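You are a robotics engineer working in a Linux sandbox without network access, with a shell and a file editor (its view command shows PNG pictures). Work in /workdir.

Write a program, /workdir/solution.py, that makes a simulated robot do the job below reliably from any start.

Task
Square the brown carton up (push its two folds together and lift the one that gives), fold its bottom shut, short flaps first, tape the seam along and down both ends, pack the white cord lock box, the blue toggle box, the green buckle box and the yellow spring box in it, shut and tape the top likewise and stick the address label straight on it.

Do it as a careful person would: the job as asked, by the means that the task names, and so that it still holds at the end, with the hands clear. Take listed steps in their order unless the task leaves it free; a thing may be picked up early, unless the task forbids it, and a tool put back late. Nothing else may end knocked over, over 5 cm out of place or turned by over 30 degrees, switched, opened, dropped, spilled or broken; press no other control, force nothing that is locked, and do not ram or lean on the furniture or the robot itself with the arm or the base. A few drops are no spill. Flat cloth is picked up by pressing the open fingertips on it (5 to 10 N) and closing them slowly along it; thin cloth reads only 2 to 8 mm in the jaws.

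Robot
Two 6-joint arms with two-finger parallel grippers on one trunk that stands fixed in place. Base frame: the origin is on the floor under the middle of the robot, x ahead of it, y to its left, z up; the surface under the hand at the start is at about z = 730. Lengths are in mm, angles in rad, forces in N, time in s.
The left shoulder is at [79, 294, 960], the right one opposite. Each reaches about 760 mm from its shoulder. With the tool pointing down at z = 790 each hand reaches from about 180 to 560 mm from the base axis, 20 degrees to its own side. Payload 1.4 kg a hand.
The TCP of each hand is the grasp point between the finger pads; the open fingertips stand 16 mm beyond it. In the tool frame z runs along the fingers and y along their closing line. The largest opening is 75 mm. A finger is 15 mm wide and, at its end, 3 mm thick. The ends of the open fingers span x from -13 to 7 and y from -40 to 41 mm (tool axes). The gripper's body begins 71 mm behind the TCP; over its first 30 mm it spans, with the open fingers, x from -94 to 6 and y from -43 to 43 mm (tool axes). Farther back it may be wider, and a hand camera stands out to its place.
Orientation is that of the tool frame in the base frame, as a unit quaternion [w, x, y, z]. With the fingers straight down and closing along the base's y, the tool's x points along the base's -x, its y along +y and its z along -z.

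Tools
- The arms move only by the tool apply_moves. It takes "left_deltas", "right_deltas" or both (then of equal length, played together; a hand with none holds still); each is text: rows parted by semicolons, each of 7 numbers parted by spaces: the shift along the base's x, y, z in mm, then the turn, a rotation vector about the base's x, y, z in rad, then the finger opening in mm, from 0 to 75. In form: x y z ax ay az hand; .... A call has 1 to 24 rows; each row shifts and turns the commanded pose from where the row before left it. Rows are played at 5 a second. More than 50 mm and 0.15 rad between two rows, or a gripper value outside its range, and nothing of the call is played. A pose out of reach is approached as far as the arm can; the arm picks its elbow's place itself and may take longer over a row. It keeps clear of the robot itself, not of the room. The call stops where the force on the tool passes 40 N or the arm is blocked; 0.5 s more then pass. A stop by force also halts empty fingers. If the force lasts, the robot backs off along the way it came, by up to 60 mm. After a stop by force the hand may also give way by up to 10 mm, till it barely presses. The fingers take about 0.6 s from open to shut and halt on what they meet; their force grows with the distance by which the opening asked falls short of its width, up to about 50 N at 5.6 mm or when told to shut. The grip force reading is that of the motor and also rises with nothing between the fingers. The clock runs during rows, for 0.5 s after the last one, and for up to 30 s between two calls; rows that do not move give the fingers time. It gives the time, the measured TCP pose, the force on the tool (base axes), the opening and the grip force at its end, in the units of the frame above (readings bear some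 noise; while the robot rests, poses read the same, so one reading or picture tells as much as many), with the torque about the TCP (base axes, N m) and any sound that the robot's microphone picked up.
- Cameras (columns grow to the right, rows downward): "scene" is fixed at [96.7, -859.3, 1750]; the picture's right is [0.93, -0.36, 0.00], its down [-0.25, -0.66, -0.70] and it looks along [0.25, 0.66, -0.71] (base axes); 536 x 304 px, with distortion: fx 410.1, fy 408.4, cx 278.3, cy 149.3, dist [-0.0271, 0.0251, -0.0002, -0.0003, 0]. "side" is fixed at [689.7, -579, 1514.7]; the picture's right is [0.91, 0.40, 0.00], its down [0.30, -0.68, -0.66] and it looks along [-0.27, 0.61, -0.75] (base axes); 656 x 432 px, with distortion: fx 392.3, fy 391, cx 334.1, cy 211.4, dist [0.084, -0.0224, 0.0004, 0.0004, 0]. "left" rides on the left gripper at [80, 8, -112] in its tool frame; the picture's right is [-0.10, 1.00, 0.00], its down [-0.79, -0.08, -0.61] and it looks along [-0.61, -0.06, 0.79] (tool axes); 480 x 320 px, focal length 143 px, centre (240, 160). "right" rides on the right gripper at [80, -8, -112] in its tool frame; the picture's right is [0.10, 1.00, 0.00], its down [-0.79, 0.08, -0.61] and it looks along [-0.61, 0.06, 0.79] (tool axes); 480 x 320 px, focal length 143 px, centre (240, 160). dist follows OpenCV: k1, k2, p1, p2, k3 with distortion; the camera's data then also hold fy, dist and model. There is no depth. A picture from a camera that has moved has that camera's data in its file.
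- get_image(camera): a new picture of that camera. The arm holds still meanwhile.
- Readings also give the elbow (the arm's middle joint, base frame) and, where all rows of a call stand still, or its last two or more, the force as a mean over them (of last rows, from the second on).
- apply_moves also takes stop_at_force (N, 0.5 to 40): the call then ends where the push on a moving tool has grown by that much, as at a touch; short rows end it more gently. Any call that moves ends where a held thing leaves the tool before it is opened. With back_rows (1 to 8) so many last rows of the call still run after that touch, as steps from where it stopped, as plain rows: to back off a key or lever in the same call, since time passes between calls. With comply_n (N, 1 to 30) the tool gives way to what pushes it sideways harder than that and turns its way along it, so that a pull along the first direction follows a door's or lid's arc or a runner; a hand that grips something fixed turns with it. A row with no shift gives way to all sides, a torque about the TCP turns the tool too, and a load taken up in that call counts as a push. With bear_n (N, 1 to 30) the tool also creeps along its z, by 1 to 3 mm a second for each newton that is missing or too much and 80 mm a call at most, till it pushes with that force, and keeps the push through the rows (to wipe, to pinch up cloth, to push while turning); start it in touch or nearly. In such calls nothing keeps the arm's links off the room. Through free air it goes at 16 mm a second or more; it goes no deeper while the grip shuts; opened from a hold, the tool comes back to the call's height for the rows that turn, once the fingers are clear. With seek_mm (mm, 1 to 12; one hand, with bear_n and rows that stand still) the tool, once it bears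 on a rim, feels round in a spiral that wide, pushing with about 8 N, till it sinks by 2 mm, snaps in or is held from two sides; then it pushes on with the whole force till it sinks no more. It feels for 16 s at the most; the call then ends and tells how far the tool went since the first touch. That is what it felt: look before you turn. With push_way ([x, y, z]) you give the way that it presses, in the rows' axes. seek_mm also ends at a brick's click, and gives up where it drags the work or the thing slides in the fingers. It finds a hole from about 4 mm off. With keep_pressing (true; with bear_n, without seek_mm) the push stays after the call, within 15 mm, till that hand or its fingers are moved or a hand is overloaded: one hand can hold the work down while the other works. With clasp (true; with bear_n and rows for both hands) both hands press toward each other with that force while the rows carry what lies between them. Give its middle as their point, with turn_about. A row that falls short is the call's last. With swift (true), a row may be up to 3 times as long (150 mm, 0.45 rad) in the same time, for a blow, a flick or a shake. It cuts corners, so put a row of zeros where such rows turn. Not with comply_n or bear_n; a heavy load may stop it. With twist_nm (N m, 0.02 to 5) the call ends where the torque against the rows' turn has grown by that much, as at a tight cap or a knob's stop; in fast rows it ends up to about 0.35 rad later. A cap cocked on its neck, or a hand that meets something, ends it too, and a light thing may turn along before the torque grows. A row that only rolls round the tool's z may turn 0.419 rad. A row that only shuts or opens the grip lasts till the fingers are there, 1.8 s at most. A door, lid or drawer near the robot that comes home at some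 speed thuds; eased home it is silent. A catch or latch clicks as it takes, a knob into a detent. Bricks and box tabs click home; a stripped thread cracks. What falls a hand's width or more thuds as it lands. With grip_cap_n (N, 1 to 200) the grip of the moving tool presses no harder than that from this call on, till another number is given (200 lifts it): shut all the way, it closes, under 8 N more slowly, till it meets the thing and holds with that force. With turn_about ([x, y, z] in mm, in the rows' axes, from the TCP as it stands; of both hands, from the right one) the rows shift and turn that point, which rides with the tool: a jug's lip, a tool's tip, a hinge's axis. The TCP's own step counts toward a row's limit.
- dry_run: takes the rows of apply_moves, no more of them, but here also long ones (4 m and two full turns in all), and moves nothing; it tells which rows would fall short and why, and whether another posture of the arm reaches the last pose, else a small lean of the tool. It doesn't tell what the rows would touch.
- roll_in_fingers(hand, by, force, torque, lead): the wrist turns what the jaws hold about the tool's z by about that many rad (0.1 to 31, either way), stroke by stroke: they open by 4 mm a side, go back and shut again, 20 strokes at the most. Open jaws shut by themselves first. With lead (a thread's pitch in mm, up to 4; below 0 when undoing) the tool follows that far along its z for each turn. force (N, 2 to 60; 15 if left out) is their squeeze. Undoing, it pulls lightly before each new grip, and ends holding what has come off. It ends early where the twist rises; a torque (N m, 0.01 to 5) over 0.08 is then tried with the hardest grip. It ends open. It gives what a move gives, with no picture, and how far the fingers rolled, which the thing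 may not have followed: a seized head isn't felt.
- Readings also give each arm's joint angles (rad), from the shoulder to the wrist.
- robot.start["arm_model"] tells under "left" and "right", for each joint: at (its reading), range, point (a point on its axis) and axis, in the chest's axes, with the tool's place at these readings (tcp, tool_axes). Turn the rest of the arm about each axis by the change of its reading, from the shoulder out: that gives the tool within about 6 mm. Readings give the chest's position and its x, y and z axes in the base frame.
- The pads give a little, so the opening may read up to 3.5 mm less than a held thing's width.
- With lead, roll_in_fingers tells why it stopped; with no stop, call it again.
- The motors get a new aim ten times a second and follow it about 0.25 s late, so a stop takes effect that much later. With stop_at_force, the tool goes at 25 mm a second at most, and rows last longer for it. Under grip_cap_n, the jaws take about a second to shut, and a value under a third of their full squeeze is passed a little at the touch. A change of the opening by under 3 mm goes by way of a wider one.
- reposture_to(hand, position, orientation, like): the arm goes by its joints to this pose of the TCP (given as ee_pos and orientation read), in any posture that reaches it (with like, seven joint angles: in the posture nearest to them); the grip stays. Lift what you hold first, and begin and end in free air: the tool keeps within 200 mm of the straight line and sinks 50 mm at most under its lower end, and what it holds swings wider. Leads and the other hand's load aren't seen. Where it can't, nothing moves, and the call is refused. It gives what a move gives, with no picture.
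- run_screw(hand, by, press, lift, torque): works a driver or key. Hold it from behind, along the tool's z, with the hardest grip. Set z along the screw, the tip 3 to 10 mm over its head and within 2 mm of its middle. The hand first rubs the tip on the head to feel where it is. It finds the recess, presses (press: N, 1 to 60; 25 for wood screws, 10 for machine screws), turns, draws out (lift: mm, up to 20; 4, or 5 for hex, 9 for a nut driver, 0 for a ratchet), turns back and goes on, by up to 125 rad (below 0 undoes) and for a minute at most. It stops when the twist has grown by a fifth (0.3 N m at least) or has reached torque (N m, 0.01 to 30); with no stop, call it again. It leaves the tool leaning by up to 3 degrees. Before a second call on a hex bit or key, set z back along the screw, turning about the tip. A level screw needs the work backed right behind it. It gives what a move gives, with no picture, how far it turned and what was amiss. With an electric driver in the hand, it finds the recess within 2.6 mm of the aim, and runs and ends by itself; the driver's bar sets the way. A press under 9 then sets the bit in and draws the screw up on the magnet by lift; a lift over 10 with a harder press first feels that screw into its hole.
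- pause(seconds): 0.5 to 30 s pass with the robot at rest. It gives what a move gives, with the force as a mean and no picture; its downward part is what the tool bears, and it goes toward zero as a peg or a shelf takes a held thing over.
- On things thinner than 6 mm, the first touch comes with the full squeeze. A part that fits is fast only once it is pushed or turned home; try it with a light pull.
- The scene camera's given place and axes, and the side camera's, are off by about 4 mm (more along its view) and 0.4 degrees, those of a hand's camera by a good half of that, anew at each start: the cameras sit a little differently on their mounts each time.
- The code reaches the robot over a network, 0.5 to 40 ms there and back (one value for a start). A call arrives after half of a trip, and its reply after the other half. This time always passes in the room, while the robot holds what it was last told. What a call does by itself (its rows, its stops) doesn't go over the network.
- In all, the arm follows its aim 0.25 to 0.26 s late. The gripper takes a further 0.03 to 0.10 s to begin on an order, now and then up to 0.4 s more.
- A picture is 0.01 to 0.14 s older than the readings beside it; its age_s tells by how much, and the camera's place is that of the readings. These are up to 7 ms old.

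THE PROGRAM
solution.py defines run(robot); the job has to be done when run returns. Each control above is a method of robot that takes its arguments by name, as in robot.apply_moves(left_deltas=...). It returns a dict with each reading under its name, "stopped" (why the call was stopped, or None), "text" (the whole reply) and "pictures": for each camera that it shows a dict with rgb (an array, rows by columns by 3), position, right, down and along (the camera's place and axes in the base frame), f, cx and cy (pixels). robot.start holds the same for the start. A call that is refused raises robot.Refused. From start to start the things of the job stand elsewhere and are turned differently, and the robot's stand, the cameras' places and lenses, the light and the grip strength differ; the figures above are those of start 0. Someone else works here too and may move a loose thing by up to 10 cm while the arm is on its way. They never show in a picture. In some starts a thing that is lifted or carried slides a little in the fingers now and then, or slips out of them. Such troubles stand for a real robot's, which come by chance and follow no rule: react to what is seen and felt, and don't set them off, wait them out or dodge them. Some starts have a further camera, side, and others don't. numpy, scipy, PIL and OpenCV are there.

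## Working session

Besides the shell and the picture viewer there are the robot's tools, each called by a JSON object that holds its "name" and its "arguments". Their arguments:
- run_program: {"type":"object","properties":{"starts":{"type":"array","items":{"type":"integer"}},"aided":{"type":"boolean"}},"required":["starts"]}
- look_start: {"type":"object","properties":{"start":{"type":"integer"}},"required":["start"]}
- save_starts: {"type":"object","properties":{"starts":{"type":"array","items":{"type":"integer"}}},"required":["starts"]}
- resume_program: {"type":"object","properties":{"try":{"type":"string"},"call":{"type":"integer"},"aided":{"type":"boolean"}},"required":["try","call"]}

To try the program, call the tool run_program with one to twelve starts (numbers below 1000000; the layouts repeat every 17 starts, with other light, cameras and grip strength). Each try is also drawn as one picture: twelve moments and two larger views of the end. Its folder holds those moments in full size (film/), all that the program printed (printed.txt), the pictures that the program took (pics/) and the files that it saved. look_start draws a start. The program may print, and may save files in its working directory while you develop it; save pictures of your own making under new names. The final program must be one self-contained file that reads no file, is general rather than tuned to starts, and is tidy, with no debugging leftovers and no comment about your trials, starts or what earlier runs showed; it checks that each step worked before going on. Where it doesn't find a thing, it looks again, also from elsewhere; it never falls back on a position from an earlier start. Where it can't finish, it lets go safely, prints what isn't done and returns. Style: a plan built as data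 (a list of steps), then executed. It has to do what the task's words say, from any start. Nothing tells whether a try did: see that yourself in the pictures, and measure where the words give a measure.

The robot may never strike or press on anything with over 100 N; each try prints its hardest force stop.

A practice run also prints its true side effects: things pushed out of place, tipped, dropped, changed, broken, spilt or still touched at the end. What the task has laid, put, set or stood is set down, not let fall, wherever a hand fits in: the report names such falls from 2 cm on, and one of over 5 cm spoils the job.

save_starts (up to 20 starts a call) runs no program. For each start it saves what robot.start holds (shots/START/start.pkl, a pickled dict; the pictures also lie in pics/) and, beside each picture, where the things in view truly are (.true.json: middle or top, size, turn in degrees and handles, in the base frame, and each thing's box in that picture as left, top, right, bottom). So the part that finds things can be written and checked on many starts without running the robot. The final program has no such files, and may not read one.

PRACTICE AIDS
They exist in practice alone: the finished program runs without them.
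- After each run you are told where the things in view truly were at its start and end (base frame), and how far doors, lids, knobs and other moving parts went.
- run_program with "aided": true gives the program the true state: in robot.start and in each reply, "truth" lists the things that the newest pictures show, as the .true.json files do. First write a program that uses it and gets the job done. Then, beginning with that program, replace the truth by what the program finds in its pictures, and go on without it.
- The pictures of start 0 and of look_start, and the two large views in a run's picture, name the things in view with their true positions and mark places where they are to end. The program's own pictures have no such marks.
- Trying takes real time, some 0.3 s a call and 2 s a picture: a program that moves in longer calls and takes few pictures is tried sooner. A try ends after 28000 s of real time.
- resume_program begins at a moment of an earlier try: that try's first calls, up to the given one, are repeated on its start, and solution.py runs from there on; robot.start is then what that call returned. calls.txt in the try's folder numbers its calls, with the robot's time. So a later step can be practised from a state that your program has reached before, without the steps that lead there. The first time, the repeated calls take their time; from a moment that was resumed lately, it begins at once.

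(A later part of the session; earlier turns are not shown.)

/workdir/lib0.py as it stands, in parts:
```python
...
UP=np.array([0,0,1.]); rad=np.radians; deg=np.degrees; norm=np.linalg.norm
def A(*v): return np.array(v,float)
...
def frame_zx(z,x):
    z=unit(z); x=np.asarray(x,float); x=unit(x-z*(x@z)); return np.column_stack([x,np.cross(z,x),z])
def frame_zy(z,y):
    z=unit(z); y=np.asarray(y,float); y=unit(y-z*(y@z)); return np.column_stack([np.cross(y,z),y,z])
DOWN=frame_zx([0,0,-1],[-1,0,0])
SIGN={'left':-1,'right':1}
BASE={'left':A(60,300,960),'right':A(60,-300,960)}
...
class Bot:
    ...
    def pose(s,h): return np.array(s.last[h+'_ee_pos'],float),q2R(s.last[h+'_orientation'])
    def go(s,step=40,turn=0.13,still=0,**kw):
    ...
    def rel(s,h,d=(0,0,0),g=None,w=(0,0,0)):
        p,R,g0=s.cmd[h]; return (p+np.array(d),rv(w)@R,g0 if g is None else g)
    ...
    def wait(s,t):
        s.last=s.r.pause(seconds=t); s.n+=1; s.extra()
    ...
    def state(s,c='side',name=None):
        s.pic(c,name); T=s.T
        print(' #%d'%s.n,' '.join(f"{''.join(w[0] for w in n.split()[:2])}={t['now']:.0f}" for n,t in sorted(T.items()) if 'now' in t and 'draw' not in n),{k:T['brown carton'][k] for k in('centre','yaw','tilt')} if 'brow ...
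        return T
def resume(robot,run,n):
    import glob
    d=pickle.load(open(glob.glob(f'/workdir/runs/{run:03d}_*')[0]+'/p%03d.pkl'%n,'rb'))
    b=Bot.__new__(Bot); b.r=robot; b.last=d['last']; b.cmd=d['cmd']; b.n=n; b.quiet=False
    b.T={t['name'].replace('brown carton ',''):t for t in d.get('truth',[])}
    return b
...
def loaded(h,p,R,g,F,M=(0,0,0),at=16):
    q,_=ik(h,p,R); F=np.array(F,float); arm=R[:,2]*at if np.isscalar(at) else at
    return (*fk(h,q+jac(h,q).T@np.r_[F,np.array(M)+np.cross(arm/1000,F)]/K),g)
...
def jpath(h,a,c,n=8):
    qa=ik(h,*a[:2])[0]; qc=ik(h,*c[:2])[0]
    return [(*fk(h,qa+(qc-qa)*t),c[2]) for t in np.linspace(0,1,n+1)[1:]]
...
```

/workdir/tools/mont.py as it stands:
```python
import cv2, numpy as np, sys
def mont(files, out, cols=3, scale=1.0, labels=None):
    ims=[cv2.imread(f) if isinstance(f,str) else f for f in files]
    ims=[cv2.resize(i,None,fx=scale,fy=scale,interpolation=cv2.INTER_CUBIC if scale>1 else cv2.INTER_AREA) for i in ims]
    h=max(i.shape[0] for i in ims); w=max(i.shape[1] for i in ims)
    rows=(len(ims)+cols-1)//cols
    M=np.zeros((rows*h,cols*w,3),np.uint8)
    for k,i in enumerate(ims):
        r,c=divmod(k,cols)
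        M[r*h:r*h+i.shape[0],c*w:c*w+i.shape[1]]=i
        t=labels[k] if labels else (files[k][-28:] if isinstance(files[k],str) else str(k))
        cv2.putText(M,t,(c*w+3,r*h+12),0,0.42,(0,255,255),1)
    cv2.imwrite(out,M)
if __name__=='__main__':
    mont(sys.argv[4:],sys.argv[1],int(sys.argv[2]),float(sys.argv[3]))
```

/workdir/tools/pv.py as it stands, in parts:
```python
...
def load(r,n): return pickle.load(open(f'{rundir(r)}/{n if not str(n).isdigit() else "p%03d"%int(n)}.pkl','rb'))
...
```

View /workdir/start0/pics/000_side.png

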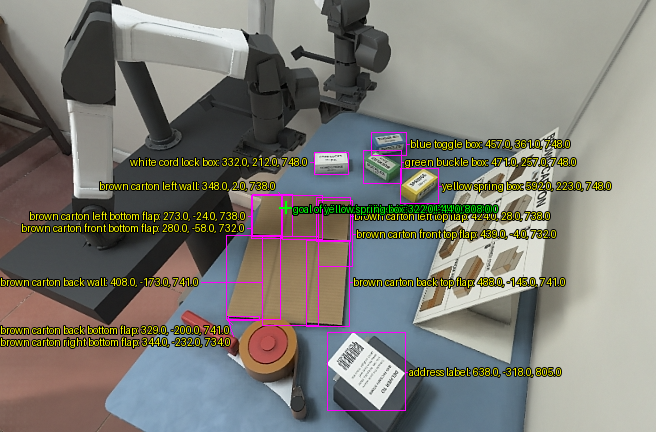

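View /workdir/start0/pics/000_scene.png

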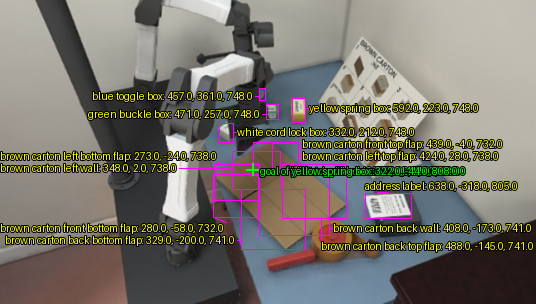

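```bash
cd /workdir; for r in 019 029 031 033; do echo "=== $r"; cat runs/${r}_start4/solution.py; done; python3 -c "
import json
t=json.load(open('shots/4/pics/000_side.true.json'))
for x in (t if isinstance(t,list) else t.get('things',t)): print(x)
"
```

```text
=== 019
import sys,os
sys.path.insert(0,'/workdir')
from lib0 import *
def run(robot):
    b=Bot(robot); b.quiet=True
    b.go(right=([380,-440,900],DOWN,75))
    def pick(sg):
        b.pic('right'); g=b.T['red tape gun']; print(g['centre'],g['yaw'])
        ex=hd(g['yaw']); H=A(*g['handles'][0])+ex*40
        R=frame_zx(-UP,ex*sg)
        b.go(right=jpath('right',b.cmd['right'],(H+UP*70,R,60))+[(H-UP*6,R,60)],still=2)
        b.go(right=b.rel('right',g=0),still=4)
        b.go(right=b.rel('right',UP*100),step=15,still=1)
    pick(-1)
    R=rv([0,0,rad(70)])@DOWN
    b.go(right=[([380,-490,860],R,0),([380,-490,757],R,0)],step=15,still=2)
    b.go(right=b.rel('right',g=60),still=3); b.go(right=b.rel('right',UP*100))
    pick(1)
    t=hd(90); P=A(530,-200,742.5+12.5)
    b.quiet=False
    b.go(right=jpath('right',b.cmd['right'],gun_rev(P+UP*100,t,-40,roller=A(194,34,0))),still=2)
    R=tilt(-90,45)
    b.go(left=([500,90,820],R,75)); b.go(left=([500,90,740],R,75),stop_at_force=5)
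    b.pic('left'); print(b.T['red tape gun']); b.pic('side')
=== 029
import sys,os
sys.path.insert(0,'/workdir')
from lib0 import *
def run(robot):
    b=Bot(robot); b.quiet=True
    tip=lambda p,R,g=0:(p-R[:,2]*16,R,g)
    hook=lambda p,R,d:(p-R@A(0,-37.5,16-d),R,75)
    T=lambda h:b.pose(h)[0]+b.pose(h)[1][:,2]*16
    b.state(); o,R,th,*_=b.C; ey=R[:,0]
    lf=o+ey*110; lf[2]=730; rf=lf-ey*370
    lean=lambda a:frame_zy(-UP+ey*np.tan(rad(a)),ey)
    RL=lean(-20); RR=lean(-2)
    b.go(left=tip(lf+ey*14+UP*30,RL),right=tip(rf-ey*14+UP*30,RR),still=1)
    b.go(left=loaded('left',*tip(lf+ey*14-UP*6,RL),-UP*4),right=loaded('right',*tip(rf-ey*14-UP*6,RR),-UP*4),step=8)
    z={h:T(h)[2]-730 for h in BASE}
    b.go(left=loaded('left',*tip(lf+UP*z['left'],RL),-UP*4-ey*5),right=loaded('right',*tip(rf+UP*z['right'],RR),-UP*4+ey*5),step=8)
    def geo(th):
        H=rf+ey*(150-np.interp(th,[28,42,60,80],[0,25,60,100])); return H+ey*223+UP*z['left'],H-ey*150*np.cos(rad(th))+UP*(150*np.sin(rad(th))+z['right'])
    def at(th,F,dz=0):
        l,f=geo(th); RL=lean(-np.clip(th-55,20,60))
        return dict(left=loaded('left',*tip(l-ey*F*.45+UP*(10 if 20<th<85 else 0),RL),-ey*F-UP*(F*np.sin(rad(th))*.45 if 20<th<85 else 3)),right=loaded('right',*tip(f+ey*(F*.45-3)-UP*np.interp(th,[0,10,60,85],[0,5,10,25]),RR),ey*F+UP*F*np.sin(rad(th))*.4))
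    for th,F in [(0,8),(10,10),(10,16),(10,22),(18,18),(28,12),(42,8),(60,5),(80,4),(86,3)]:
        b.go(**at(th,F),step=10)
        print(th,F,T('left'),T('right'),b.last['right_wrist_force'],end=''); b.state()
    l,_=geo(90); H=l-ey*223; H[2]=730+z['right']; arc=lambda th,r=155:H-ey*r*np.cos(rad(th))+UP*r*np.sin(rad(th))
    b.go(right=[tip(arc(t)-UP*35,RR) for t in (70,55,40)]+[tip(arc(35)-UP*35-ey*30,RR),tip(arc(35)+UP*40-ey*30,RR)],step=10); b.state()
    RR=lean(22); th=b.C[2]
    b.go(right=[hook(arc(th)+UP*40-ey*25,RR,20),hook(arc(th)-ey*25,RR,20)],step=10)
    b.go(right=[loaded('right',*hook(arc(t),RR,20),ey*2) for t in (40,55,70,85,100)],left=[at(t,2)['left'] for t in (86,86,90,100,100)],step=8); b.state()
    at=lambda th,Fy,Fz:loaded('right',*hook(arc(th),RR,28),ey*Fy-UP*Fz,at=RR@A(0,37.5,16))
    b.go(right=at(102,1,5),step=5); b.state()
    b.go(left=b.rel('left',ey*150+UP*50),step=15); b.state()
    for th in (115,135,152):
        b.go(right=at(th,0,3),step=8); print(T('right'),b.last['right_wrist_force'],end=''); b.state()
    b.go(right=[at(t,0,0) for t in (135,120,105)],step=8); b.go(right=b.rel('right',UP*50)); b.state()
=== 031
import sys,os
sys.path.insert(0,'/workdir')
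from lib0 import *
def run(robot):
    b=resume(robot,29,44); b.quiet=True
    tip=lambda p,R,g=0:(p-R[:,2]*16,R,g)
    T=lambda h:b.pose(h)[0]+b.pose(h)[1][:,2]*16
    b.state(); o,R,th,*_=b.C; u=R[:,0]; c=o+R@A(-75*np.cos(rad(th)),77,0); f=np.cross(u,UP)
    def at(h,c,a,out,F=0,al=38):
        n=u*SIGN[h]; d=f*np.sin(rad(a))+UP*np.cos(rad(a)); R=frame_zx(n*np.cos(rad(al))+d*np.sin(rad(al)),np.cross(u,d))
        return loaded(h,*tip(c-n*(114+out-F*.45),R),n*F)
    both=lambda L,**k:b.go(**{h:[at(h,*a) for a in L] for h in BASE},**k)
    both([(c+UP*130,170,60),(c+UP*60,130,40),(c,110,30)]); b.state()
    both([(c,110,-3,1),(c,110,-3,5)],step=8); b.state(); print(T('left'),T('right'),b.last['right_wrist_force'])
    both([(c+UP*120,110,-3,5)],step=12); b.state()
    for a in (140,170,194): both([(c+UP*120,a,-3,5)],step=12,turn=.08); b.state(); print(T('left'),T('right'),b.last['right_wrist_force'])
    both([(c+UP*35,194,-3,5)],step=8); b.state()
    both([(c+UP*42,194,30)],step=8); b.state()
=== 033
import sys,os
sys.path.insert(0,'/workdir')
from lib0 import *
def run(robot):
    b=resume(robot,31,61); b.quiet=True
    tip=lambda p,R,g=0:(p-R[:,2]*16,R,g)
    T=lambda h:b.pose(h)[0]+b.pose(h)[1][:,2]*16
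    H={h:A(*b.T[h+' bottom flap']['pivot']) for h in BASE}; N={h:np.cross(A(*b.T[h+' bottom flap']['axis']),UP) for h in BASE}
    def at(h,a,r=55):
        n=N[h]; R=frame_zy(-UP+n*np.tan(rad(np.interp(a,[0,90,130],[45,35,30]))),n*SIGN[h])
        return tip(H[h]+R[:,0]*40+r*(UP*np.cos(rad(a))+n*np.sin(rad(a))),R)
    both=lambda L,**k:b.go(**{h:[at(h,a) for a in L] for h in BASE},step=10,**k)
    both([-30]); b.state()
    for top in (30,90,115,150):
        L=list(range(0,top,15))+[top]; both(L); print(top,T('right'),b.last['right_wrist_force'],end=''); b.state()
        both(L[::-1]); b.state()
    
    both(L); b.wait(10); b.state(); both(L[::-1]); b.state()
{'name': 'white cord lock box', 'centre': [525.0, 378.0, 748.0], 'size': [95.0, 50.0, 36.0], 'yaw': 149.0, 'tilt': 0, 'foot_top_z': [730.0, 766.0], 'box': [376, 120, 412, 154]}
{'name': 'brown carton inside', 'top': [408.0, 23.0, 808.0], 'size': [208.0, 138.0], 'yaw': -90.0}
{'name': 'blue toggle box', 'centre': [325.0, 371.0, 748.0], 'size': [95.0, 50.0, 36.0], 'yaw': -108.0, 'tilt': 0, 'foot_top_z': [730.0, 766.0], 'box': [312, 105, 345, 137]}
{'name': 'green buckle box', 'centre': [616.0, 167.0, 748.0], 'size': [95.0, 50.0, 36.0], 'yaw': -173.0, 'tilt': 0, 'foot_top_z': [730.0, 766.0], 'box': [382, 183, 422, 213]}
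{'name': 'yellow spring box', 'centre': [493.0, 209.0, 748.0], 'size': [95.0, 50.0, 36.0], 'yaw': 143.0, 'tilt': 0, 'foot_top_z': [730.0, 766.0], 'box': [347, 156, 381, 193]}
{'name': 'address label', 'centre': [643.0, -357.0, 805.0], 'size': [76.0, 114.0, 0.0], 'yaw': -90.0, 'tilt': 0, 'foot_top_z': [804.0, 806.0], 'box': [306, 345, 373, 400]}
{'name': 'brown carton back bottom flap', 'centre': [364.0, -127.0, 741.0], 'handles': [[334.0, -163.0, 741.0]], 'moves': 'turns', 'axis': [0.0, -1.0, 0.0], 'pivot': [402.0, -127.0, 741.0], 'now': 0.0, 'shut_open': [90.0, 0.0], 'box': [234, 219, 299, 298]}
{'name': 'brown carton left bottom flap', 'centre': [368.0, 58.0, 738.0], 'handles': [[338.0, 34.0, 739.0]], 'moves': 'turns', 'axis': [0.0, -1.0, 0.03], 'pivot': [406.0, 58.0, 738.0], 'now': 0.0, 'shut_open': [90.0, 0.0], 'box': [275, 181, 324, 227]}
{'name': 'brown carton front bottom flap', 'centre': [364.0, 23.0, 732.0], 'handles': [[334.0, 59.0, 732.0]], 'moves': 'turns', 'axis': [0.0, 1.0, 0.0], 'pivot': [402.0, 23.0, 732.0], 'now': 0.0, 'shut_open': [90.0, 0.0], 'box': [274, 182, 301, 228]}
{'name': 'brown carton right bottom flap', 'centre': [368.0, -162.0, 734.0], 'handles': [[338.0, -138.0, 734.0]], 'moves': 'turns', 'axis': [0.0, 1.0, -0.03], 'pivot': [406.0, -162.0, 734.0], 'now': -0.0, 'shut_open': [90.0, 0.0], 'box': [235, 288, 261, 298]}
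{'name': 'brown carton left wall', 'centre': [448.0, 58.0, 738.0], 'moves': 'turns', 'axis': [-1.0, 0.0, 0.0], 'pivot': [448.0, -17.0, 739.0], 'now': 2.0, 'shut_open': [90.0, 0.0], 'box': [302, 187, 353, 237]}
{'name': 'brown carton back wall', 'centre': [448.0, -127.0, 741.0], 'moves': 'turns', 'axis': [-1.0, 0.0, 0.0], 'pivot': [448.0, -237.0, 739.0], 'now': 178.0, 'shut_open': [90.0, 0.0], 'box': [261, 227, 334, 312]}
{'name': 'brown carton right wall', 'centre': [448.0, -162.0, 734.0], 'moves': 'turns', 'axis': [-1.0, 0.0, 0.0], 'pivot': [448.0, -87.0, 733.0], 'now': 2.0, 'shut_open': [90.0, 0.0], 'box': [264, 300, 297, 312]}
{'name': 'brown carton left top flap', 'centre': [528.0, 58.0, 738.0], 'handles': [[558.0, 58.0, 738.0]], 'moves': 'turns', 'axis': [0.0, 1.0, -0.03], 'pivot': [490.0, 58.0, 738.0], 'now': 0.0, 'shut_open': [90.0, 0.0], 'box': [332, 197, 379, 247]}
{'name': 'brown carton front top flap', 'centre': [532.0, 23.0, 732.0], 'handles': [[562.0, 23.0, 732.0]], 'moves': 'turns', 'axis': [0.0, -1.0, 0.0], 'pivot': [494.0, 23.0, 732.0], 'now': 0.0, 'shut_open': [90.0, 0.0], 'box': [334, 207, 380, 271]}
{'name': 'brown carton back top flap', 'centre': [532.0, -127.0, 741.0], 'handles': [[562.0, -127.0, 741.0]], 'moves': 'turns', 'axis': [0.0, 1.0, 0.0], 'pivot': [494.0, -127.0, 741.0], 'now': 0.0, 'shut_open': [90.0, 0.0], 'box': [299, 240, 362, 322]}
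```

```bash
cd /workdir; cat > solution.py <<'E'
import sys,os
sys.path.insert(0,'/workdir')
from lib0 import *
def run(robot):
    b=resume(robot,33,84); b.quiet=True
    tip=lambda p,R,g=0:(p-R[:,2]*16,R,g)
    T=lambda h:b.pose(h)[0]+b.pose(h)[1][:,2]*16
    def cen():
        o,R,th,*_=b.C; return o+R@A(-75*np.cos(rad(th)),77,0),R[:,0]
    b.state(); c,u=cen()
    def at(h,c,u,a,out,F=0,al=38):
        f=np.cross(u,UP); n=u*SIGN[h]; d=f*np.sin(rad(a))+UP*np.cos(rad(a)); R=frame_zx(n*np.cos(rad(al))+d*np.sin(rad(al)),np.cross(u,d))
        return loaded(h,*tip(c-n*(114+out-F*.45),R),n*F)
    both=lambda L,**k:b.go(**{h:[at(h,*a) for a in L] for h in BASE},**k)
    both([(c+UP*100,u,160,40),(c,u,160,30)]); both([(c,u,160,-3,1),(c,u,160,-3,5)],step=8)
    c2=A(375,20,c[2]); Y=A(0,1,0)
    both([(c+UP*35,u,160,-3,5),(c2+UP*35,Y,160,-3,5),(c2,Y,160,-3,5),(c2,Y,160,30),(c2+UP*150,Y,160,30)],step=12); b.state()
    c,u=cen(); f=np.cross(u,UP); N={'right':f,'left':-f}; H={h:c+UP*45.5-N[h]*77 for h in BASE}
    def at(h,a,r=58,al=45):
        n=N[h]; ph=135 if h=='right' else 165; d=f*np.sin(rad(ph))+UP*np.cos(rad(ph))
        R=frame_zx(u*SIGN[h]*np.cos(rad(al))+d*np.sin(rad(al)),np.cross(u,d))
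        return tip(H[h]-u*SIGN[h]*5+r*(UP*np.cos(rad(a))+n*np.sin(rad(a))),R)
    both=lambda L,r=58,**k:b.go(**{h:[at(h,a,r) for a in L] for h in BASE},step=10,**k)
    both([-15],105); both([-25]); b.state()
    for L in ([0,15,30],[45,60],[75,90]):
        both(L); print(T('right'),b.last['right_wrist_force'],T('left'),b.last['left_wrist_force'],end=''); b.state()
    b.go(**{h:loaded(h,*at(h,90),-UP*8) for h in BASE},step=8); b.state()
    b.wait(30); both([75,60,45,30]); b.go(**{h:b.rel(h,UP*40-u*SIGN[h]*60) for h in BASE}); b.state()
    b.go(right=jpath('right',b.cmd['right'],([380,-440,900],DOWN,75)))
    c,u=cen()
    R=frame_zx(-u-UP,u-UP); P=c+UP*45.5+u*50
    b.go(left=jpath('left',b.cmd['left'],tip(P+UP*70,R,75))); b.state('left')
    b.go(left=tip(P+UP*25,R,75),step=8); b.go(left=loaded('left',*tip(P,R,70),-UP*8),step=8); print(b.last['left_wrist_force'],end=''); b.state()
    b.go(left=loaded('left',*tip(P,R,70),-UP*18),step=8); print(b.last['left_wrist_force'],end=''); b.state(); b.state('left')
E
```

```text
(no output)
```

{"name": "resume_program", "arguments": {"try": "033_start4", "call": 84, "aided": true}}

```text
start 4: the program ran to its end; ended at 189 s after 30 calls; force stops 0; side effects: pk carton left bottom is still touched; pk carton back bottom is still touched; picture: runs/035_start4/film.png
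truly, at the start (base frame, mm): white cord lock box middle [525.0, 378.0, 748.0], turned 149.0 degrees; brown carton inside top [408.0, 23.0, 808.0], turned -90.0 degrees; blue toggle box middle [325.0, 371.0, 748.0], turned -108.0 degrees; green buckle box middle [616.0, 167.0, 748.0], turned -173.0 degrees; yellow spring box middle [493.0, 209.0, 748.0], turned 143.0 degrees; address label middle [643.0, -357.0, 805.0], turned -90.0 degrees; brown carton back bottom flap middle [364.0, -127.0, 741.0], turned to 0.0 degrees (shut 90.0, open 0.0); brown carton left bottom flap middle [368.0, 58.0, 738.0], turned to 0.0 degrees (shut 90.0, open 0.0); brown carton front bottom flap middle [364.0, 23.0, 732.0], turned to 0.0 degrees (shut 90.0, open 0.0); brown carton right bottom flap middle [368.0, -162.0, 734.0], turned to -0.0 degrees (shut 90.0, open 0.0); brown carton left wall middle [448.0, 58.0, 738.0], turned to 2.0 degrees (shut 90.0, open 0.0); brown carton back wall middle [448.0, -127.0, 741.0], turned to 178.0 degrees (shut 90.0, open 0.0); brown carton right wall middle [448.0, -162.0, 734.0], turned to 2.0 degrees (shut 90.0, open 0.0); brown carton left top flap middle [528.0, 58.0, 738.0], turned to 0.0 degrees (shut 90.0, open 0.0); brown carton front top flap middle [532.0, 23.0, 732.0], turned to 0.0 degrees (shut 90.0, open 0.0); brown carton back top flap middle [532.0, -127.0, 741.0], turned to 0.0 degrees (shut 90.0, open 0.0)
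truly, at the end (base frame, mm): brown carton middle [318.0, -44.0, 852.0], turned -32.0 degrees; white cord lock box middle [525.0, 378.0, 748.0], turned 149.0 degrees; brown carton inside top [359.0, 22.0, 889.0], turned -32.0 degrees; blue toggle box middle [325.0, 371.0, 748.0], turned -108.0 degrees; green buckle box middle [616.0, 167.0, 748.0], turned -173.0 degrees; yellow spring box middle [491.0, 217.0, 748.0], turned 145.0 degrees; address label middle [643.0, -357.0, 805.0], turned -90.0 degrees; brown carton back bottom flap middle [396.0, 80.0, 930.0], turned to 13.7 degrees (shut 90.0, open 0.0); brown carton left bottom flap middle [297.0, 62.0, 897.0], turned to 80.9 degrees (shut 90.0, open 0.0); brown carton back wall middle [400.0, 86.0, 847.0], turned to 90.0 degrees (shut 90.0, open 0.0); brown carton left wall middle [264.0, 80.0, 850.0], turned to 90.0 degrees (shut 90.0, open 0.0); brown carton front bottom flap middle [321.0, -39.0, 936.0], turned to 4.8 degrees (shut 90.0, open 0.0); brown carton right bottom flap middle [423.0, -18.0, 899.0], turned to 78.0 degrees (shut 90.0, open 0.0); brown carton back top flap middle [392.0, 74.0, 766.0], turned to 18.2 degrees (shut 90.0, open 0.0); brown carton left top flap middle [263.0, 78.0, 770.0], turned to 0.9 degrees (shut 90.0, open 0.0); brown carton right wall middle [453.0, -39.0, 850.0], turned to 90.0 degrees (shut 90.0, open 0.0)
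truly, parts that move: brown carton back bottom flap turns from 90 (shut) to 0 (open) degrees: 0 at the start, -1.4 to 15.1 on the way, 13.7 at the end; brown carton left bottom flap turns from 90 (shut) to 0 (open) degrees: 0 at the start, 0 to 80.9 on the way, 80.9 at the end; brown carton front bottom flap turns from 90 (shut) to 0 (open) degrees: 0 at the start, -1.4 to 15.8 on the way, 4.8 at the end; brown carton right bottom flap turns from 90 (shut) to 0 (open) degrees: -0 at the start, -0 to 79.6 on the way, 78 at the end; brown carton left wall turns from 90 (shut) to 0 (open) degrees: 2 at the start, 2 to 91.3 on the way, 90 at the end; brown carton back wall turns from 90 (shut) to 0 (open) degrees: 178 at the start, 88.7 to 178 on the way, 90 at the end; brown carton right wall turns from 90 (shut) to 0 (open) degrees: 2 at the start, 2 to 91.3 on the way, 90 at the end; brown carton left top flap turns from 90 (shut) to 0 (open) degrees: 0 at the start, 0 to 0.9 on the way, 0.9 at the end
 #85 th=91 fb=-1 bb=-1 lt=1 lb=78 rb=78 mid [453. -47. 851.] u [0.17 0.98 0.  ] w [ 0.  0. -1.] 
 #90 th=88 fb=-1 bb=-1 lt=1 lb=78 rb=78 mid [375.  21. 851.] u [-0.02  1.   -0.  ] w [-0. -0. -1.] 
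 #93 th=88 ft=1 fb=-1 bt=1 bb=-1 lb=78 rb=78 mid [376.  21. 851.] u [-0.03  1.    0.  ] w [ 0.  0. -1.] 
[302.48  18.21 940.7 ] [-5.6, -0.6, 0.5] [448.12  31.67 951.34] [6.4, -0.1, 0.9] #95 th=89 fb=10 bt=1 bb=11 lb=78 rb=78 mid [371.  23. 851.] u [-0.06  1.   -0.  ] w [-0. -0. -1.] 
[314.19  27.03 932.98] [-11.8, -7.6, 8.0] [456.44  32.91 952.47] [9.3, 4.1, 4.3] #97 th=90 ft=-3 fb=14 bt=7 bb=14 lb=78 rb=78 mid [380.  24. 851.] u [-0.07  1.    0.  ] w [-0.  0. -1.] 
[326.46  38.84 927.8 ] [-12.7, -7.9, 9.3] [470.93  33.02 952.92] [11.0, 5.8, 12.1] #99 th=90 ft=-4 fb=14 bb=14 lt=1 lb=78 rb=79 mid [392.  24. 850.] u [-0.07  1.   -0.  ] w [-0.01 -0.   -1.  ] 
 #101 th=90 ft=-4 fb=15 bb=14 lt=1 lb=79 rb=79 mid [392.  24. 850.] u [-0.07  1.   -0.  ] w [-0.01 -0.   -1.  ] 
 #105 th=88 ft=1 fb=5 bt=4 bb=3 lb=78 rb=78 mid [373.  20. 851.] u [-0.73  0.68  0.  ] w [-0. -0. -1.] 
 #108 th=88 fb=5 bt=4 bb=3 lb=78 rb=78 mid [346.   6. 851.] u [-0.84  0.54 -0.  ] w [ 0.  0. -1.] 
[-6.2, 5.1, 20.7] #111 th=89 fb=5 bt=10 bb=8 lt=1 lb=78 rb=78 mid [350.  10. 851.] u [-0.85  0.53 -0.  ] w [-0.   -0.01 -1.  ] 
[-1.2, 2.8, 27.0] #113 th=90 fb=5 bt=18 bb=14 lt=1 lb=81 rb=78 mid [359.  21. 850.] u [-0.85  0.53  0.  ] w [-0.02 -0.03 -1.  ] 
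 #114 th=90 fb=5 bt=18 bb=14 lt=1 lb=81 rb=78 mid [359.  21. 850.] u [-0.85  0.53  0.  ] w [-0.02 -0.03 -1.  ]
```

```bash
cd /workdir; cat > solution.py <<'E'
import sys,os
sys.path.insert(0,'/workdir')
from lib0 import *
def run(robot):
    b=resume(robot,35,90); b.quiet=True
    tip=lambda p,R,g=0:(p-R[:,2]*16,R,g)
    T=lambda h:b.pose(h)[0]+b.pose(h)[1][:,2]*16
    def cen():
        o,R,th,*_=b.C; return o+R@A(-75*np.cos(rad(th)),77,0),R[:,0]
    b.state(); c,u=cen(); N={h:u*SIGN[h] for h in BASE}; H={h:c+UP*42-N[h]*112 for h in BASE}
    def at(h,a,r=55):
        n=N[h]; R=frame_zy(-UP+n*np.tan(rad(np.interp(a,[0,90,130],[45,35,30]))),n*SIGN[h])
        return tip(H[h]+R[:,0]*40+r*(UP*np.cos(rad(a))+n*np.sin(rad(a))),R)
    both=lambda L,**k:b.go(**{h:[at(h,a) for a in L] for h in BASE},step=10,**k)
    L=[45,75,105,130,150]
    for w in (10,20,30):
        both(L); b.wait(w); b.state(); both(L[::-1]); b.state()
    b.go(**{h:b.rel(h,UP*40-u*SIGN[h]*60) for h in BASE})
    c,u=cen(); f=np.cross(u,UP); N={'right':f,'left':-f}; H={h:c+UP*45.5-N[h]*77 for h in BASE}
    def at(h,a,r=58,al=45):
        n=N[h]; ph=135 if h=='right' else 165; d=f*np.sin(rad(ph))+UP*np.cos(rad(ph))
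        R=frame_zx(u*SIGN[h]*np.cos(rad(al))+d*np.sin(rad(al)),np.cross(u,d))
        return tip(H[h]-u*SIGN[h]*5+r*(UP*np.cos(rad(a))+n*np.sin(rad(a))),R)
    both=lambda L,r=58,**k:b.go(**{h:[at(h,a,r) for a in L] for h in BASE},step=10,**k)
    both([-15],105); both([-25]); b.state()
    for L in ([0,15,30],[45,60],[75,90]):
        both(L); print(T('right'),b.last['right_wrist_force'],T('left'),b.last['left_wrist_force'],end=''); b.state()
    b.go(**{h:loaded(h,*at(h,90),-UP*8) for h in BASE},step=8); b.state()
    b.wait(30); both([75,60,45,30]); b.go(**{h:b.rel(h,UP*40-u*SIGN[h]*60) for h in BASE}); b.state()
    b.go(right=jpath('right',b.cmd['right'],([380,-440,900],DOWN,75)))
    c,u=cen()
    R=frame_zx(-u-UP,u-UP); P=c+UP*45.5+u*50
    b.go(left=jpath('left',b.cmd['left'],tip(P+UP*70,R,75))); b.state('left')
    b.go(left=tip(P+UP*25,R,75),step=8); b.go(left=loaded('left',*tip(P,R,70),-UP*8),step=8); print(b.last['left_wrist_force'],end=''); b.state()
    b.go(left=loaded('left',*tip(P,R,70),-UP*18),step=8); print(b.last['left_wrist_force'],end=''); b.state(); b.state('left')
E
```

```text
(no output)
```

{"name": "resume_program", "arguments": {"try": "035_start4", "call": 90, "aided": true}}

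```text
start 4: the program ran to its end; ended at 271 s after 41 calls; force stops 0; side effects: pk carton back bottom is still touched; picture: runs/036_start4/film.png
truly, at the start (base frame, mm): white cord lock box middle [525.0, 378.0, 748.0], turned 149.0 degrees; brown carton inside top [408.0, 23.0, 808.0], turned -90.0 degrees; blue toggle box middle [325.0, 371.0, 748.0], turned -108.0 degrees; green buckle box middle [616.0, 167.0, 748.0], turned -173.0 degrees; yellow spring box middle [493.0, 209.0, 748.0], turned 143.0 degrees; address label middle [643.0, -357.0, 805.0], turned -90.0 degrees; brown carton back bottom flap middle [364.0, -127.0, 741.0], turned to 0.0 degrees (shut 90.0, open 0.0); brown carton left bottom flap middle [368.0, 58.0, 738.0], turned to 0.0 degrees (shut 90.0, open 0.0); brown carton front bottom flap middle [364.0, 23.0, 732.0], turned to 0.0 degrees (shut 90.0, open 0.0); brown carton right bottom flap middle [368.0, -162.0, 734.0], turned to -0.0 degrees (shut 90.0, open 0.0); brown carton left wall middle [448.0, 58.0, 738.0], turned to 2.0 degrees (shut 90.0, open 0.0); brown carton back wall middle [448.0, -127.0, 741.0], turned to 178.0 degrees (shut 90.0, open 0.0); brown carton right wall middle [448.0, -162.0, 734.0], turned to 2.0 degrees (shut 90.0, open 0.0); brown carton left top flap middle [528.0, 58.0, 738.0], turned to 0.0 degrees (shut 90.0, open 0.0); brown carton front top flap middle [532.0, 23.0, 732.0], turned to 0.0 degrees (shut 90.0, open 0.0); brown carton back top flap middle [532.0, -127.0, 741.0], turned to 0.0 degrees (shut 90.0, open 0.0)
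truly, at the end (base frame, mm): brown carton middle [308.0, -37.0, 851.0], turned -40.0 degrees; white cord lock box middle [525.0, 378.0, 748.0], turned 149.0 degrees; brown carton inside top [358.0, 22.0, 890.0], turned -40.0 degrees; blue toggle box middle [325.0, 371.0, 748.0], turned -108.0 degrees; green buckle box middle [616.0, 167.0, 748.0], turned -173.0 degrees; yellow spring box middle [491.0, 217.0, 748.0], turned 145.0 degrees; address label middle [643.0, -357.0, 805.0], turned -90.0 degrees; brown carton left bottom flap middle [302.0, 70.0, 899.0], turned to 79.8 degrees (shut 90.0, open 0.0); brown carton back bottom flap middle [402.0, 73.0, 932.0], turned to 15.6 degrees (shut 90.0, open 0.0); brown carton back wall middle [408.0, 80.0, 850.0], turned to 90.0 degrees (shut 90.0, open 0.0); brown carton left wall middle [273.0, 94.0, 850.0], turned to 90.0 degrees (shut 90.0, open 0.0); brown carton front bottom flap middle [313.0, -32.0, 935.0], turned to 9.4 degrees (shut 90.0, open 0.0); brown carton right bottom flap middle [415.0, -27.0, 900.0], turned to 79.2 degrees (shut 90.0, open 0.0); brown carton back top flap middle [402.0, 73.0, 767.0], turned to 12.7 degrees (shut 90.0, open 0.0); brown carton left top flap middle [273.0, 93.0, 771.0], turned to 0.8 degrees (shut 90.0, open 0.0); brown carton right wall middle [443.0, -51.0, 851.0], turned to 90.0 degrees (shut 90.0, open 0.0)
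truly, parts that move: brown carton back bottom flap turns from 90 (shut) to 0 (open) degrees: 0 at the start, -1.4 to 17.4 on the way, 15.6 at the end; brown carton left bottom flap turns from 90 (shut) to 0 (open) degrees: 0 at the start, 0 to 132.6 on the way, 79.8 at the end; brown carton front bottom flap turns from 90 (shut) to 0 (open) degrees: 0 at the start, -1.4 to 21.4 on the way, 9.4 at the end; brown carton right bottom flap turns from 90 (shut) to 0 (open) degrees: -0 at the start, -0 to 130.7 on the way, 79.2 at the end; brown carton left wall turns from 90 (shut) to 0 (open) degrees: 2 at the start, 2 to 91.3 on the way, 90 at the end; brown carton back wall turns from 90 (shut) to 0 (open) degrees: 178 at the start, 88.7 to 178 on the way, 90 at the end; brown carton right wall turns from 90 (shut) to 0 (open) degrees: 2 at the start, 2 to 91.3 on the way, 90 at the end; brown carton left top flap turns from 90 (shut) to 0 (open) degrees: 0 at the start, 0 to 0.9 on the way, 0.8 at the end
 #91 th=88 fb=-1 bb=-1 lt=1 lb=78 rb=78 mid [375.  21. 851.] u [-0.02  1.   -0.  ] w [-0. -0. -1.] 
 #94 th=88 ft=1 fb=-1 lt=1 lb=132 rb=130 mid [376.  21. 851.] u [-0.02  1.    0.  ] w [-0.  0. -1.] 
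 #96 th=88 fb=-1 bb=-1 lt=1 lb=80 rb=79 mid [375.  21. 851.] u [-0.02  1.   -0.  ] w [ 0. -0. -1.] 
 #99 th=88 ft=1 fb=-1 lt=1 lb=132 rb=131 mid [376.  21. 851.] u [-0.03  1.    0.  ] w [-0.  0. -1.] 
 #101 th=88 fb=-1 bb=-1 lt=1 lb=80 rb=79 mid [376.  21. 851.] u [-0.03  1.   -0.  ] w [-0. -0. -1.] 
 #104 th=88 ft=1 fb=-1 lt=1 lb=132 rb=130 mid [376.  21. 851.] u [-0.03  1.   -0.  ] w [-0. -0. -1.] 
 #106 th=88 fb=-1 bb=-1 lt=1 lb=80 rb=79 mid [376.  22. 851.] u [-0.03  1.    0.  ] w [ 0.  0. -1.] 
 #110 th=88 ft=1 fb=-1 bt=1 bb=-1 lb=80 rb=79 mid [376.  22. 851.] u [-0.03  1.   -0.  ] w [ 0. -0. -1.] 
[302.01  19.27 941.72] [-4.8, -1.1, 0.7] [447.7   31.02 951.29] [5.2, 0.4, 1.7] #112 th=89 ft=1 fb=10 bt=1 bb=11 lb=80 rb=79 mid [371.  23. 851.] u [-0.06  1.    0.  ] w [ 0.  0. -1.] 
[312.28  27.35 930.83] [-10.7, -5.8, 6.0] [450.56  30.83 952.31] [9.0, 2.6, 5.1] #114 th=90 ft=-3 fb=16 bt=5 bb=16 lb=80 rb=80 mid [378.  22. 851.] u [-0.07  1.   -0.  ] w [-0. -0. -1.] 
[323.43  38.54 924.09] [-14.4, -8.0, 10.2] [464.95  30.25 951.61] [12.0, 6.4, 12.1] #116 th=90 ft=-5 fb=17 bt=13 bb=16 lb=80 rb=80 mid [389.  23. 850.] u [-0.07  1.   -0.  ] w [-0.01 -0.   -1.  ] 
 #118 th=90 ft=-4 fb=17 bt=12 bb=17 lb=80 rb=80 mid [388.  23. 850.] u [-0.07  1.   -0.  ] w [-0.01 -0.   -1.  ] 
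 #122 th=89 fb=10 bt=1 bb=8 lb=80 rb=79 mid [370.  22. 851.] u [-0.65  0.76 -0.  ] w [ 0. -0. -1.] 
 #125 th=89 fb=10 bb=8 lt=1 lb=80 rb=79 mid [348.  13. 851.] u [-0.75  0.66  0.  ] w [-0.  0. -1.] 
[-6.3, 4.5, 22.7] #128 th=89 fb=9 bt=6 bb=12 lt=1 lb=80 rb=79 mid [351.  14. 851.] u [-0.76  0.65  0.  ] w [-0. -0. -1.] 
[-3.1, 3.7, 29.0] #130 th=90 fb=9 bt=13 bb=16 lt=1 lb=80 rb=79 mid [358.  21. 851.] u [-0.76  0.65 -0.  ] w [-0.01 -0.01 -1.  ] 
 #131 th=90 fb=9 bt=13 bb=16 lt=1 lb=80 rb=79 mid [358.  21. 851.] u [-0.76  0.65 -0.  ] w [-0.01 -0.01 -1.  ]
```

```bash
cd /workdir; python3 - <<'E'
s=open('solution.py').read()
s=s.replace("[0,90,130],[45,35,30]","[0,90,150],[45,30,10]").replace("L=[45,75,105,130,150]","L=[45,75,105,130,150,165]").replace("for w in (10,20,30):","for w in (2,):")
s=s.replace("b.wait(w); b.state()","b.wait(w); print(T('right'),b.last['right_wrist_force'],T('left'),b.last['left_wrist_force']); b.state()")
s=s.replace("b.wait(30); both([75","b.wait(10); both([75")
open('solution.py','w').write(s)
E
```

```text
(no output)
```

{"name": "resume_program", "arguments": {"try": "035_start4", "call": 90, "aided": true}}

```text
start 4: the program ran to its end; ended at 182 s after 31 calls; force stops 0; side effects: pk carton back is still touched; pk carton left bottom is still touched; pk carton back bottom is still touched; picture: runs/037_start4/film.png
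truly, at the start (base frame, mm): white cord lock box middle [525.0, 378.0, 748.0], turned 149.0 degrees; brown carton inside top [408.0, 23.0, 808.0], turned -90.0 degrees; blue toggle box middle [325.0, 371.0, 748.0], turned -108.0 degrees; green buckle box middle [616.0, 167.0, 748.0], turned -173.0 degrees; yellow spring box middle [493.0, 209.0, 748.0], turned 143.0 degrees; address label middle [643.0, -357.0, 805.0], turned -90.0 degrees; brown carton back bottom flap middle [364.0, -127.0, 741.0], turned to 0.0 degrees (shut 90.0, open 0.0); brown carton left bottom flap middle [368.0, 58.0, 738.0], turned to 0.0 degrees (shut 90.0, open 0.0); brown carton front bottom flap middle [364.0, 23.0, 732.0], turned to 0.0 degrees (shut 90.0, open 0.0); brown carton right bottom flap middle [368.0, -162.0, 734.0], turned to -0.0 degrees (shut 90.0, open 0.0); brown carton left wall middle [448.0, 58.0, 738.0], turned to 2.0 degrees (shut 90.0, open 0.0); brown carton back wall middle [448.0, -127.0, 741.0], turned to 178.0 degrees (shut 90.0, open 0.0); brown carton right wall middle [448.0, -162.0, 734.0], turned to 2.0 degrees (shut 90.0, open 0.0); brown carton left top flap middle [528.0, 58.0, 738.0], turned to 0.0 degrees (shut 90.0, open 0.0); brown carton front top flap middle [532.0, 23.0, 732.0], turned to 0.0 degrees (shut 90.0, open 0.0); brown carton back top flap middle [532.0, -127.0, 741.0], turned to 0.0 degrees (shut 90.0, open 0.0)
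truly, at the end (base frame, mm): brown carton middle [286.0, -9.0, 852.0], turned -72.0 degrees; white cord lock box middle [525.0, 378.0, 748.0], turned 149.0 degrees; brown carton inside top [359.0, 15.0, 891.0], turned -72.0 degrees; blue toggle box middle [325.0, 371.0, 748.0], turned -108.0 degrees; green buckle box middle [616.0, 167.0, 748.0], turned -173.0 degrees; yellow spring box middle [491.0, 217.0, 748.0], turned 145.0 degrees; address label middle [643.0, -357.0, 805.0], turned -90.0 degrees; brown carton left bottom flap middle [336.0, 84.0, 891.0], turned to 93.7 degrees (shut 90.0, open 0.0); brown carton back bottom flap middle [416.0, 33.0, 931.0], turned to 26.7 degrees (shut 90.0, open 0.0); brown carton left wall middle [324.0, 121.0, 851.0], turned to 89.2 degrees (shut 90.0, open 0.0); brown carton back wall middle [432.0, 38.0, 851.0], turned to 90.8 degrees (shut 90.0, open 0.0); brown carton front bottom flap middle [294.0, -6.0, 935.0], turned to 11.8 degrees (shut 90.0, open 0.0); brown carton left top flap middle [324.0, 120.0, 771.0], turned to 0.9 degrees (shut 90.0, open 0.0); brown carton right bottom flap middle [383.0, -55.0, 896.0], turned to 85.1 degrees (shut 90.0, open 0.0); brown carton back top flap middle [429.0, 37.0, 767.0], turned to 5.4 degrees (shut 90.0, open 0.0); red tape gun middle [476.0, -457.0, 759.0], turned 0.0 degrees
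truly, parts that move: brown carton back bottom flap turns from 90 (shut) to 0 (open) degrees: 0 at the start, -1.4 to 44.4 on the way, 26.7 at the end; brown carton left bottom flap turns from 90 (shut) to 0 (open) degrees: 0 at the start, 0 to 147.9 on the way, 93.7 at the end; brown carton front bottom flap turns from 90 (shut) to 0 (open) degrees: 0 at the start, -1.4 to 25.1 on the way, 11.8 at the end; brown carton right bottom flap turns from 90 (shut) to 0 (open) degrees: -0 at the start, -0 to 144.3 on the way, 85.1 at the end; brown carton left wall turns from 90 (shut) to 0 (open) degrees: 2 at the start, 2 to 90.7 on the way, 89.2 at the end; brown carton back wall turns from 90 (shut) to 0 (open) degrees: 178 at the start, 89.3 to 178 on the way, 90.8 at the end; brown carton right wall turns from 90 (shut) to 0 (open) degrees: 2 at the start, 2 to 90.7 on the way, 89.1 at the end; brown carton left top flap turns from 90 (shut) to 0 (open) degrees: 0 at the start, 0 to 0.9 on the way, 0.9 at the end
 #91 th=88 fb=-1 bb=-1 lt=1 lb=78 rb=78 mid [375.  21. 851.] u [-0.02  1.   -0.  ] w [-0. -0. -1.] 
[339.19 -60.32 850.15] [-0.3, 2.3, 1.1] [336.06 100.55 849.25] [-0.2, -2.9, 1.4]
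 #94 th=88 fb=-1 lt=1 lb=148 rb=144 mid [377.  22. 851.] u [-0.03  1.    0.  ] w [-0.  0. -1.] 
 #96 th=88 fb=-1 bb=-1 lt=1 lb=87 rb=85 mid [377.  22. 851.] u [-0.03  1.   -0.  ] w [ 0. -0. -1.] 
 #100 th=88 fb=-1 bt=1 bb=-1 lb=87 rb=85 mid [376.  22. 851.] u [-0.03  1.   -0.  ] w [-0. -0. -1.] 
[304.9   18.21 942.19] [-5.2, -1.9, 0.1] [449.64  31.77 951.26] [5.3, 0.8, 1.3] #102 th=88 fb=10 bt=1 bb=11 lb=87 rb=85 mid [373.  23. 851.] u [-0.07  1.   -0.  ] w [ 0. -0. -1.] 
[315.93  26.18 927.26] [-6.6, -1.5, 3.5] [443.45  30.56 947.44] [5.5, 2.2, 6.0] #104 th=89 fb=16 bt=7 bb=24 lb=87 rb=86 mid [383.  22. 851.] u [-0.08  1.   -0.  ] w [-0. -0. -1.] 
[324.29  37.52 920.25] [-10.4, -4.9, 8.6] [448.78  27.98 945.3 ] [10.1, 6.5, 12.3] #106 th=89 ft=-1 fb=20 bt=9 bb=29 lb=87 rb=86 mid [389.  24. 851.] u [-0.06  1.   -0.  ] w [-0. -0. -1.] 
 #108 th=89 ft=4 fb=24 bt=4 bb=28 lb=87 rb=86 mid [383.  24. 851.] u [-0.06  1.   -0.  ] w [ 0. -0. -1.] 
 #112 th=90 fb=12 bt=1 bb=23 lt=1 lb=87 rb=85 mid [379.  26. 851.] u [-0.2   0.98  0.  ] w [ 0.  0. -1.] 
 #115 th=89 fb=12 bb=23 lt=1 lb=87 rb=85 mid [371.  18. 851.] u [-0.23  0.97  0.  ] w [-0.  0. -1.] 
[-0.9, 3.6, 13.1] #118 th=89 fb=12 bt=2 bb=25 lt=1 lb=90 rb=85 mid [354.  13. 851.] u [-0.32  0.95  0.  ] w [ 0.  0. -1.] 
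[-2.5, 3.7, 19.6] #120 th=89 fb=12 bt=5 bb=27 lt=1 lb=94 rb=85 mid [359.  15. 851.] u [-0.32  0.95  0.  ] w [-0. -0. -1.] 
 #121 th=89 fb=12 bt=5 bb=27 lt=1 lb=94 rb=85 mid [359.  15. 851.] u [-0.32  0.95  0.  ] w [-0. -0. -1.]
```

```bash
cd /workdir; cat tools/pv.py; python3 tools/pv.py 37 4 330 190 376,22,920 p100 p102 p104 p108
```

```text
"""pv.py run out cols zoom half name[:x,y,z]...  -> montage of crops of saved pkl pictures"""
import sys,glob,pickle,cv2,numpy as np
sys.path[:0]=['/workdir','/workdir/tools']
from mont import mont
from lib0 import *
def rundir(r): return sorted(glob.glob(f'/workdir/runs/{int(r):03d}_*'))[0]
def load(r,n): return pickle.load(open(f'{rundir(r)}/{n if not str(n).isdigit() else "p%03d"%int(n)}.pkl','rb'))
def crop(c,P,half,size=480):
    u=proj(c,P); z=(np.array(P)-c['position'])@c['along']; s=size/(2*half*c['f']/z)
    return cv2.warpAffine(c['rgb'][:,:,::-1],np.array([[s,0,size/2-s*u[0]],[0,s,size*.4-s*u[1]]]),(size,int(size*.8)),flags=cv2.INTER_CUBIC)
if __name__=='__main__':
    r,cols,size,half,P=sys.argv[1],int(sys.argv[2]),int(sys.argv[3]),float(sys.argv[4]),[float(v) for v in sys.argv[5].split(',')]
    names=sys.argv[6:] or sorted(f.split('/')[-1][:-4] for f in glob.glob(rundir(r)+'/p*.pkl'))
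    ims=[]
    for n in names:
        (k,c),=load(r,n)['pictures'].items()
        ims.append(crop(c,P,half,size) if k in('side','scene') else cv2.resize(c['rgb'][:240,90:390][::-1,::-1,::-1],(size,int(size*.8)),interpolation=cv2.INTER_CUBIC))
    mont(ims,'/workdir/v/m.png',cols,1.0,names)
```

View /workdir/v/m.png

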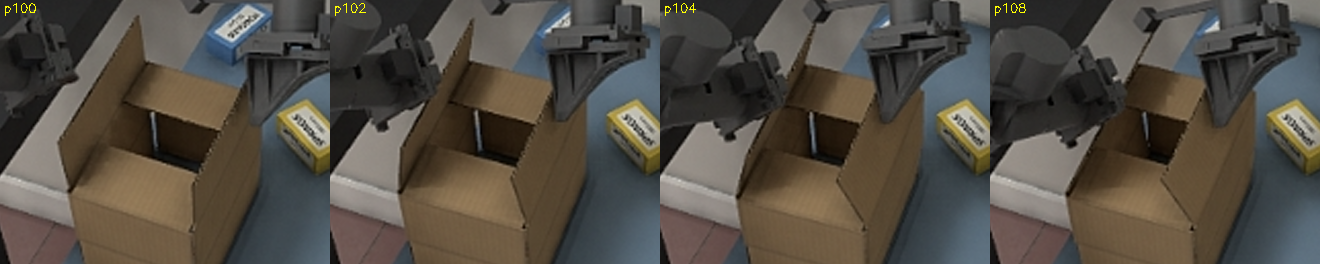

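```bash
cd /workdir
cat > solution.py <<'E'
import sys,os
sys.path.insert(0,'/workdir')
from lib0 import *
def run(robot):
    b=resume(robot,35,90); b.quiet=True
    tip=lambda p,R,g=0:(p-R[:,2]*16,R,g)
    T=lambda h:b.pose(h)[0]+b.pose(h)[1][:,2]*16
    def cen():
        o,R,th,*_=b.C; return o+R@A(-75*np.cos(rad(th)),77,0),R[:,0]
    b.state(); c,u=cen(); N={h:u*SIGN[h] for h in BASE}; H={h:c+UP*42-N[h]*112 for h in BASE}
    def at(h,a,r=55):
        n=N[h]; R=frame_zy(-UP+n*np.tan(rad(np.interp(a,[0,90,150],[45,30,10]))),n*SIGN[h])
        return tip(H[h]+R[:,0]*40+r*(UP*np.cos(rad(a))+n*np.sin(rad(a))),R)
    both=lambda L,**k:b.go(**{h:[at(h,a) for a in L] for h in BASE},step=10,**k)
    L=[45,75,105,130,150,175]
    both(L); b.wait(15); b.state(); both(L[::-1]); b.state()
    b.go(**{h:b.rel(h,UP*40-u*SIGN[h]*60) for h in BASE})
    c,u=cen(); f=np.cross(u,UP); N={'right':f,'left':-f}; H={h:c+UP*45.5-N[h]*77 for h in BASE}
    def at(h,a,r=60,F=0,al=42):
        n=N[h]; ph=np.interp(a,[0,90],[118,150] if h=='right' else [175,165]); d=f*np.sin(rad(ph))+UP*np.cos(rad(ph))
        R=frame_zx(u*SIGN[h]*np.cos(rad(al))+d*np.sin(rad(al)),np.cross(u,d)); m=n*np.cos(rad(a))-UP*np.sin(rad(a))
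        return loaded(h,*tip(H[h]-u*SIGN[h]*5+r*(UP*np.cos(rad(a))+n*np.sin(rad(a)))+m*(F*.45-6),R),m*F)
    both=lambda L,r=60,F=0,**k:b.go(**{h:[at(h,a,r,F) for a in L] for h in BASE},step=10,**k)
    both([-15],105); both([-15]); b.state()
    for L in ([0,15],[30],[45,60],[75,90]):
        both(L,F=6.5); print(T('right'),b.last['right_wrist_force'],T('left'),b.last['left_wrist_force'],end=''); b.state()
    both([92],F=10); b.wait(15); b.state(); both([75,60,45,30]); b.go(**{h:b.rel(h,UP*40-u*SIGN[h]*60) for h in BASE}); b.state()
    b.go(right=jpath('right',b.cmd['right'],([380,-440,900],DOWN,75)))
    c,u=cen()
    R=frame_zx(-u-UP,u-UP); P=c+UP*45.5+u*50
    b.go(left=jpath('left',b.cmd['left'],tip(P+UP*70,R,75))); b.state('left')
    b.go(left=tip(P+UP*25,R,75),step=8); b.go(left=loaded('left',*tip(P,R,70),-UP*8),step=8); print(b.last['left_wrist_force'],end=''); b.state()
    b.go(left=loaded('left',*tip(P,R,70),-UP*18),step=8); print(b.last['left_wrist_force'],end=''); b.state(); b.state('left')
E
```

```text
(no output)
```

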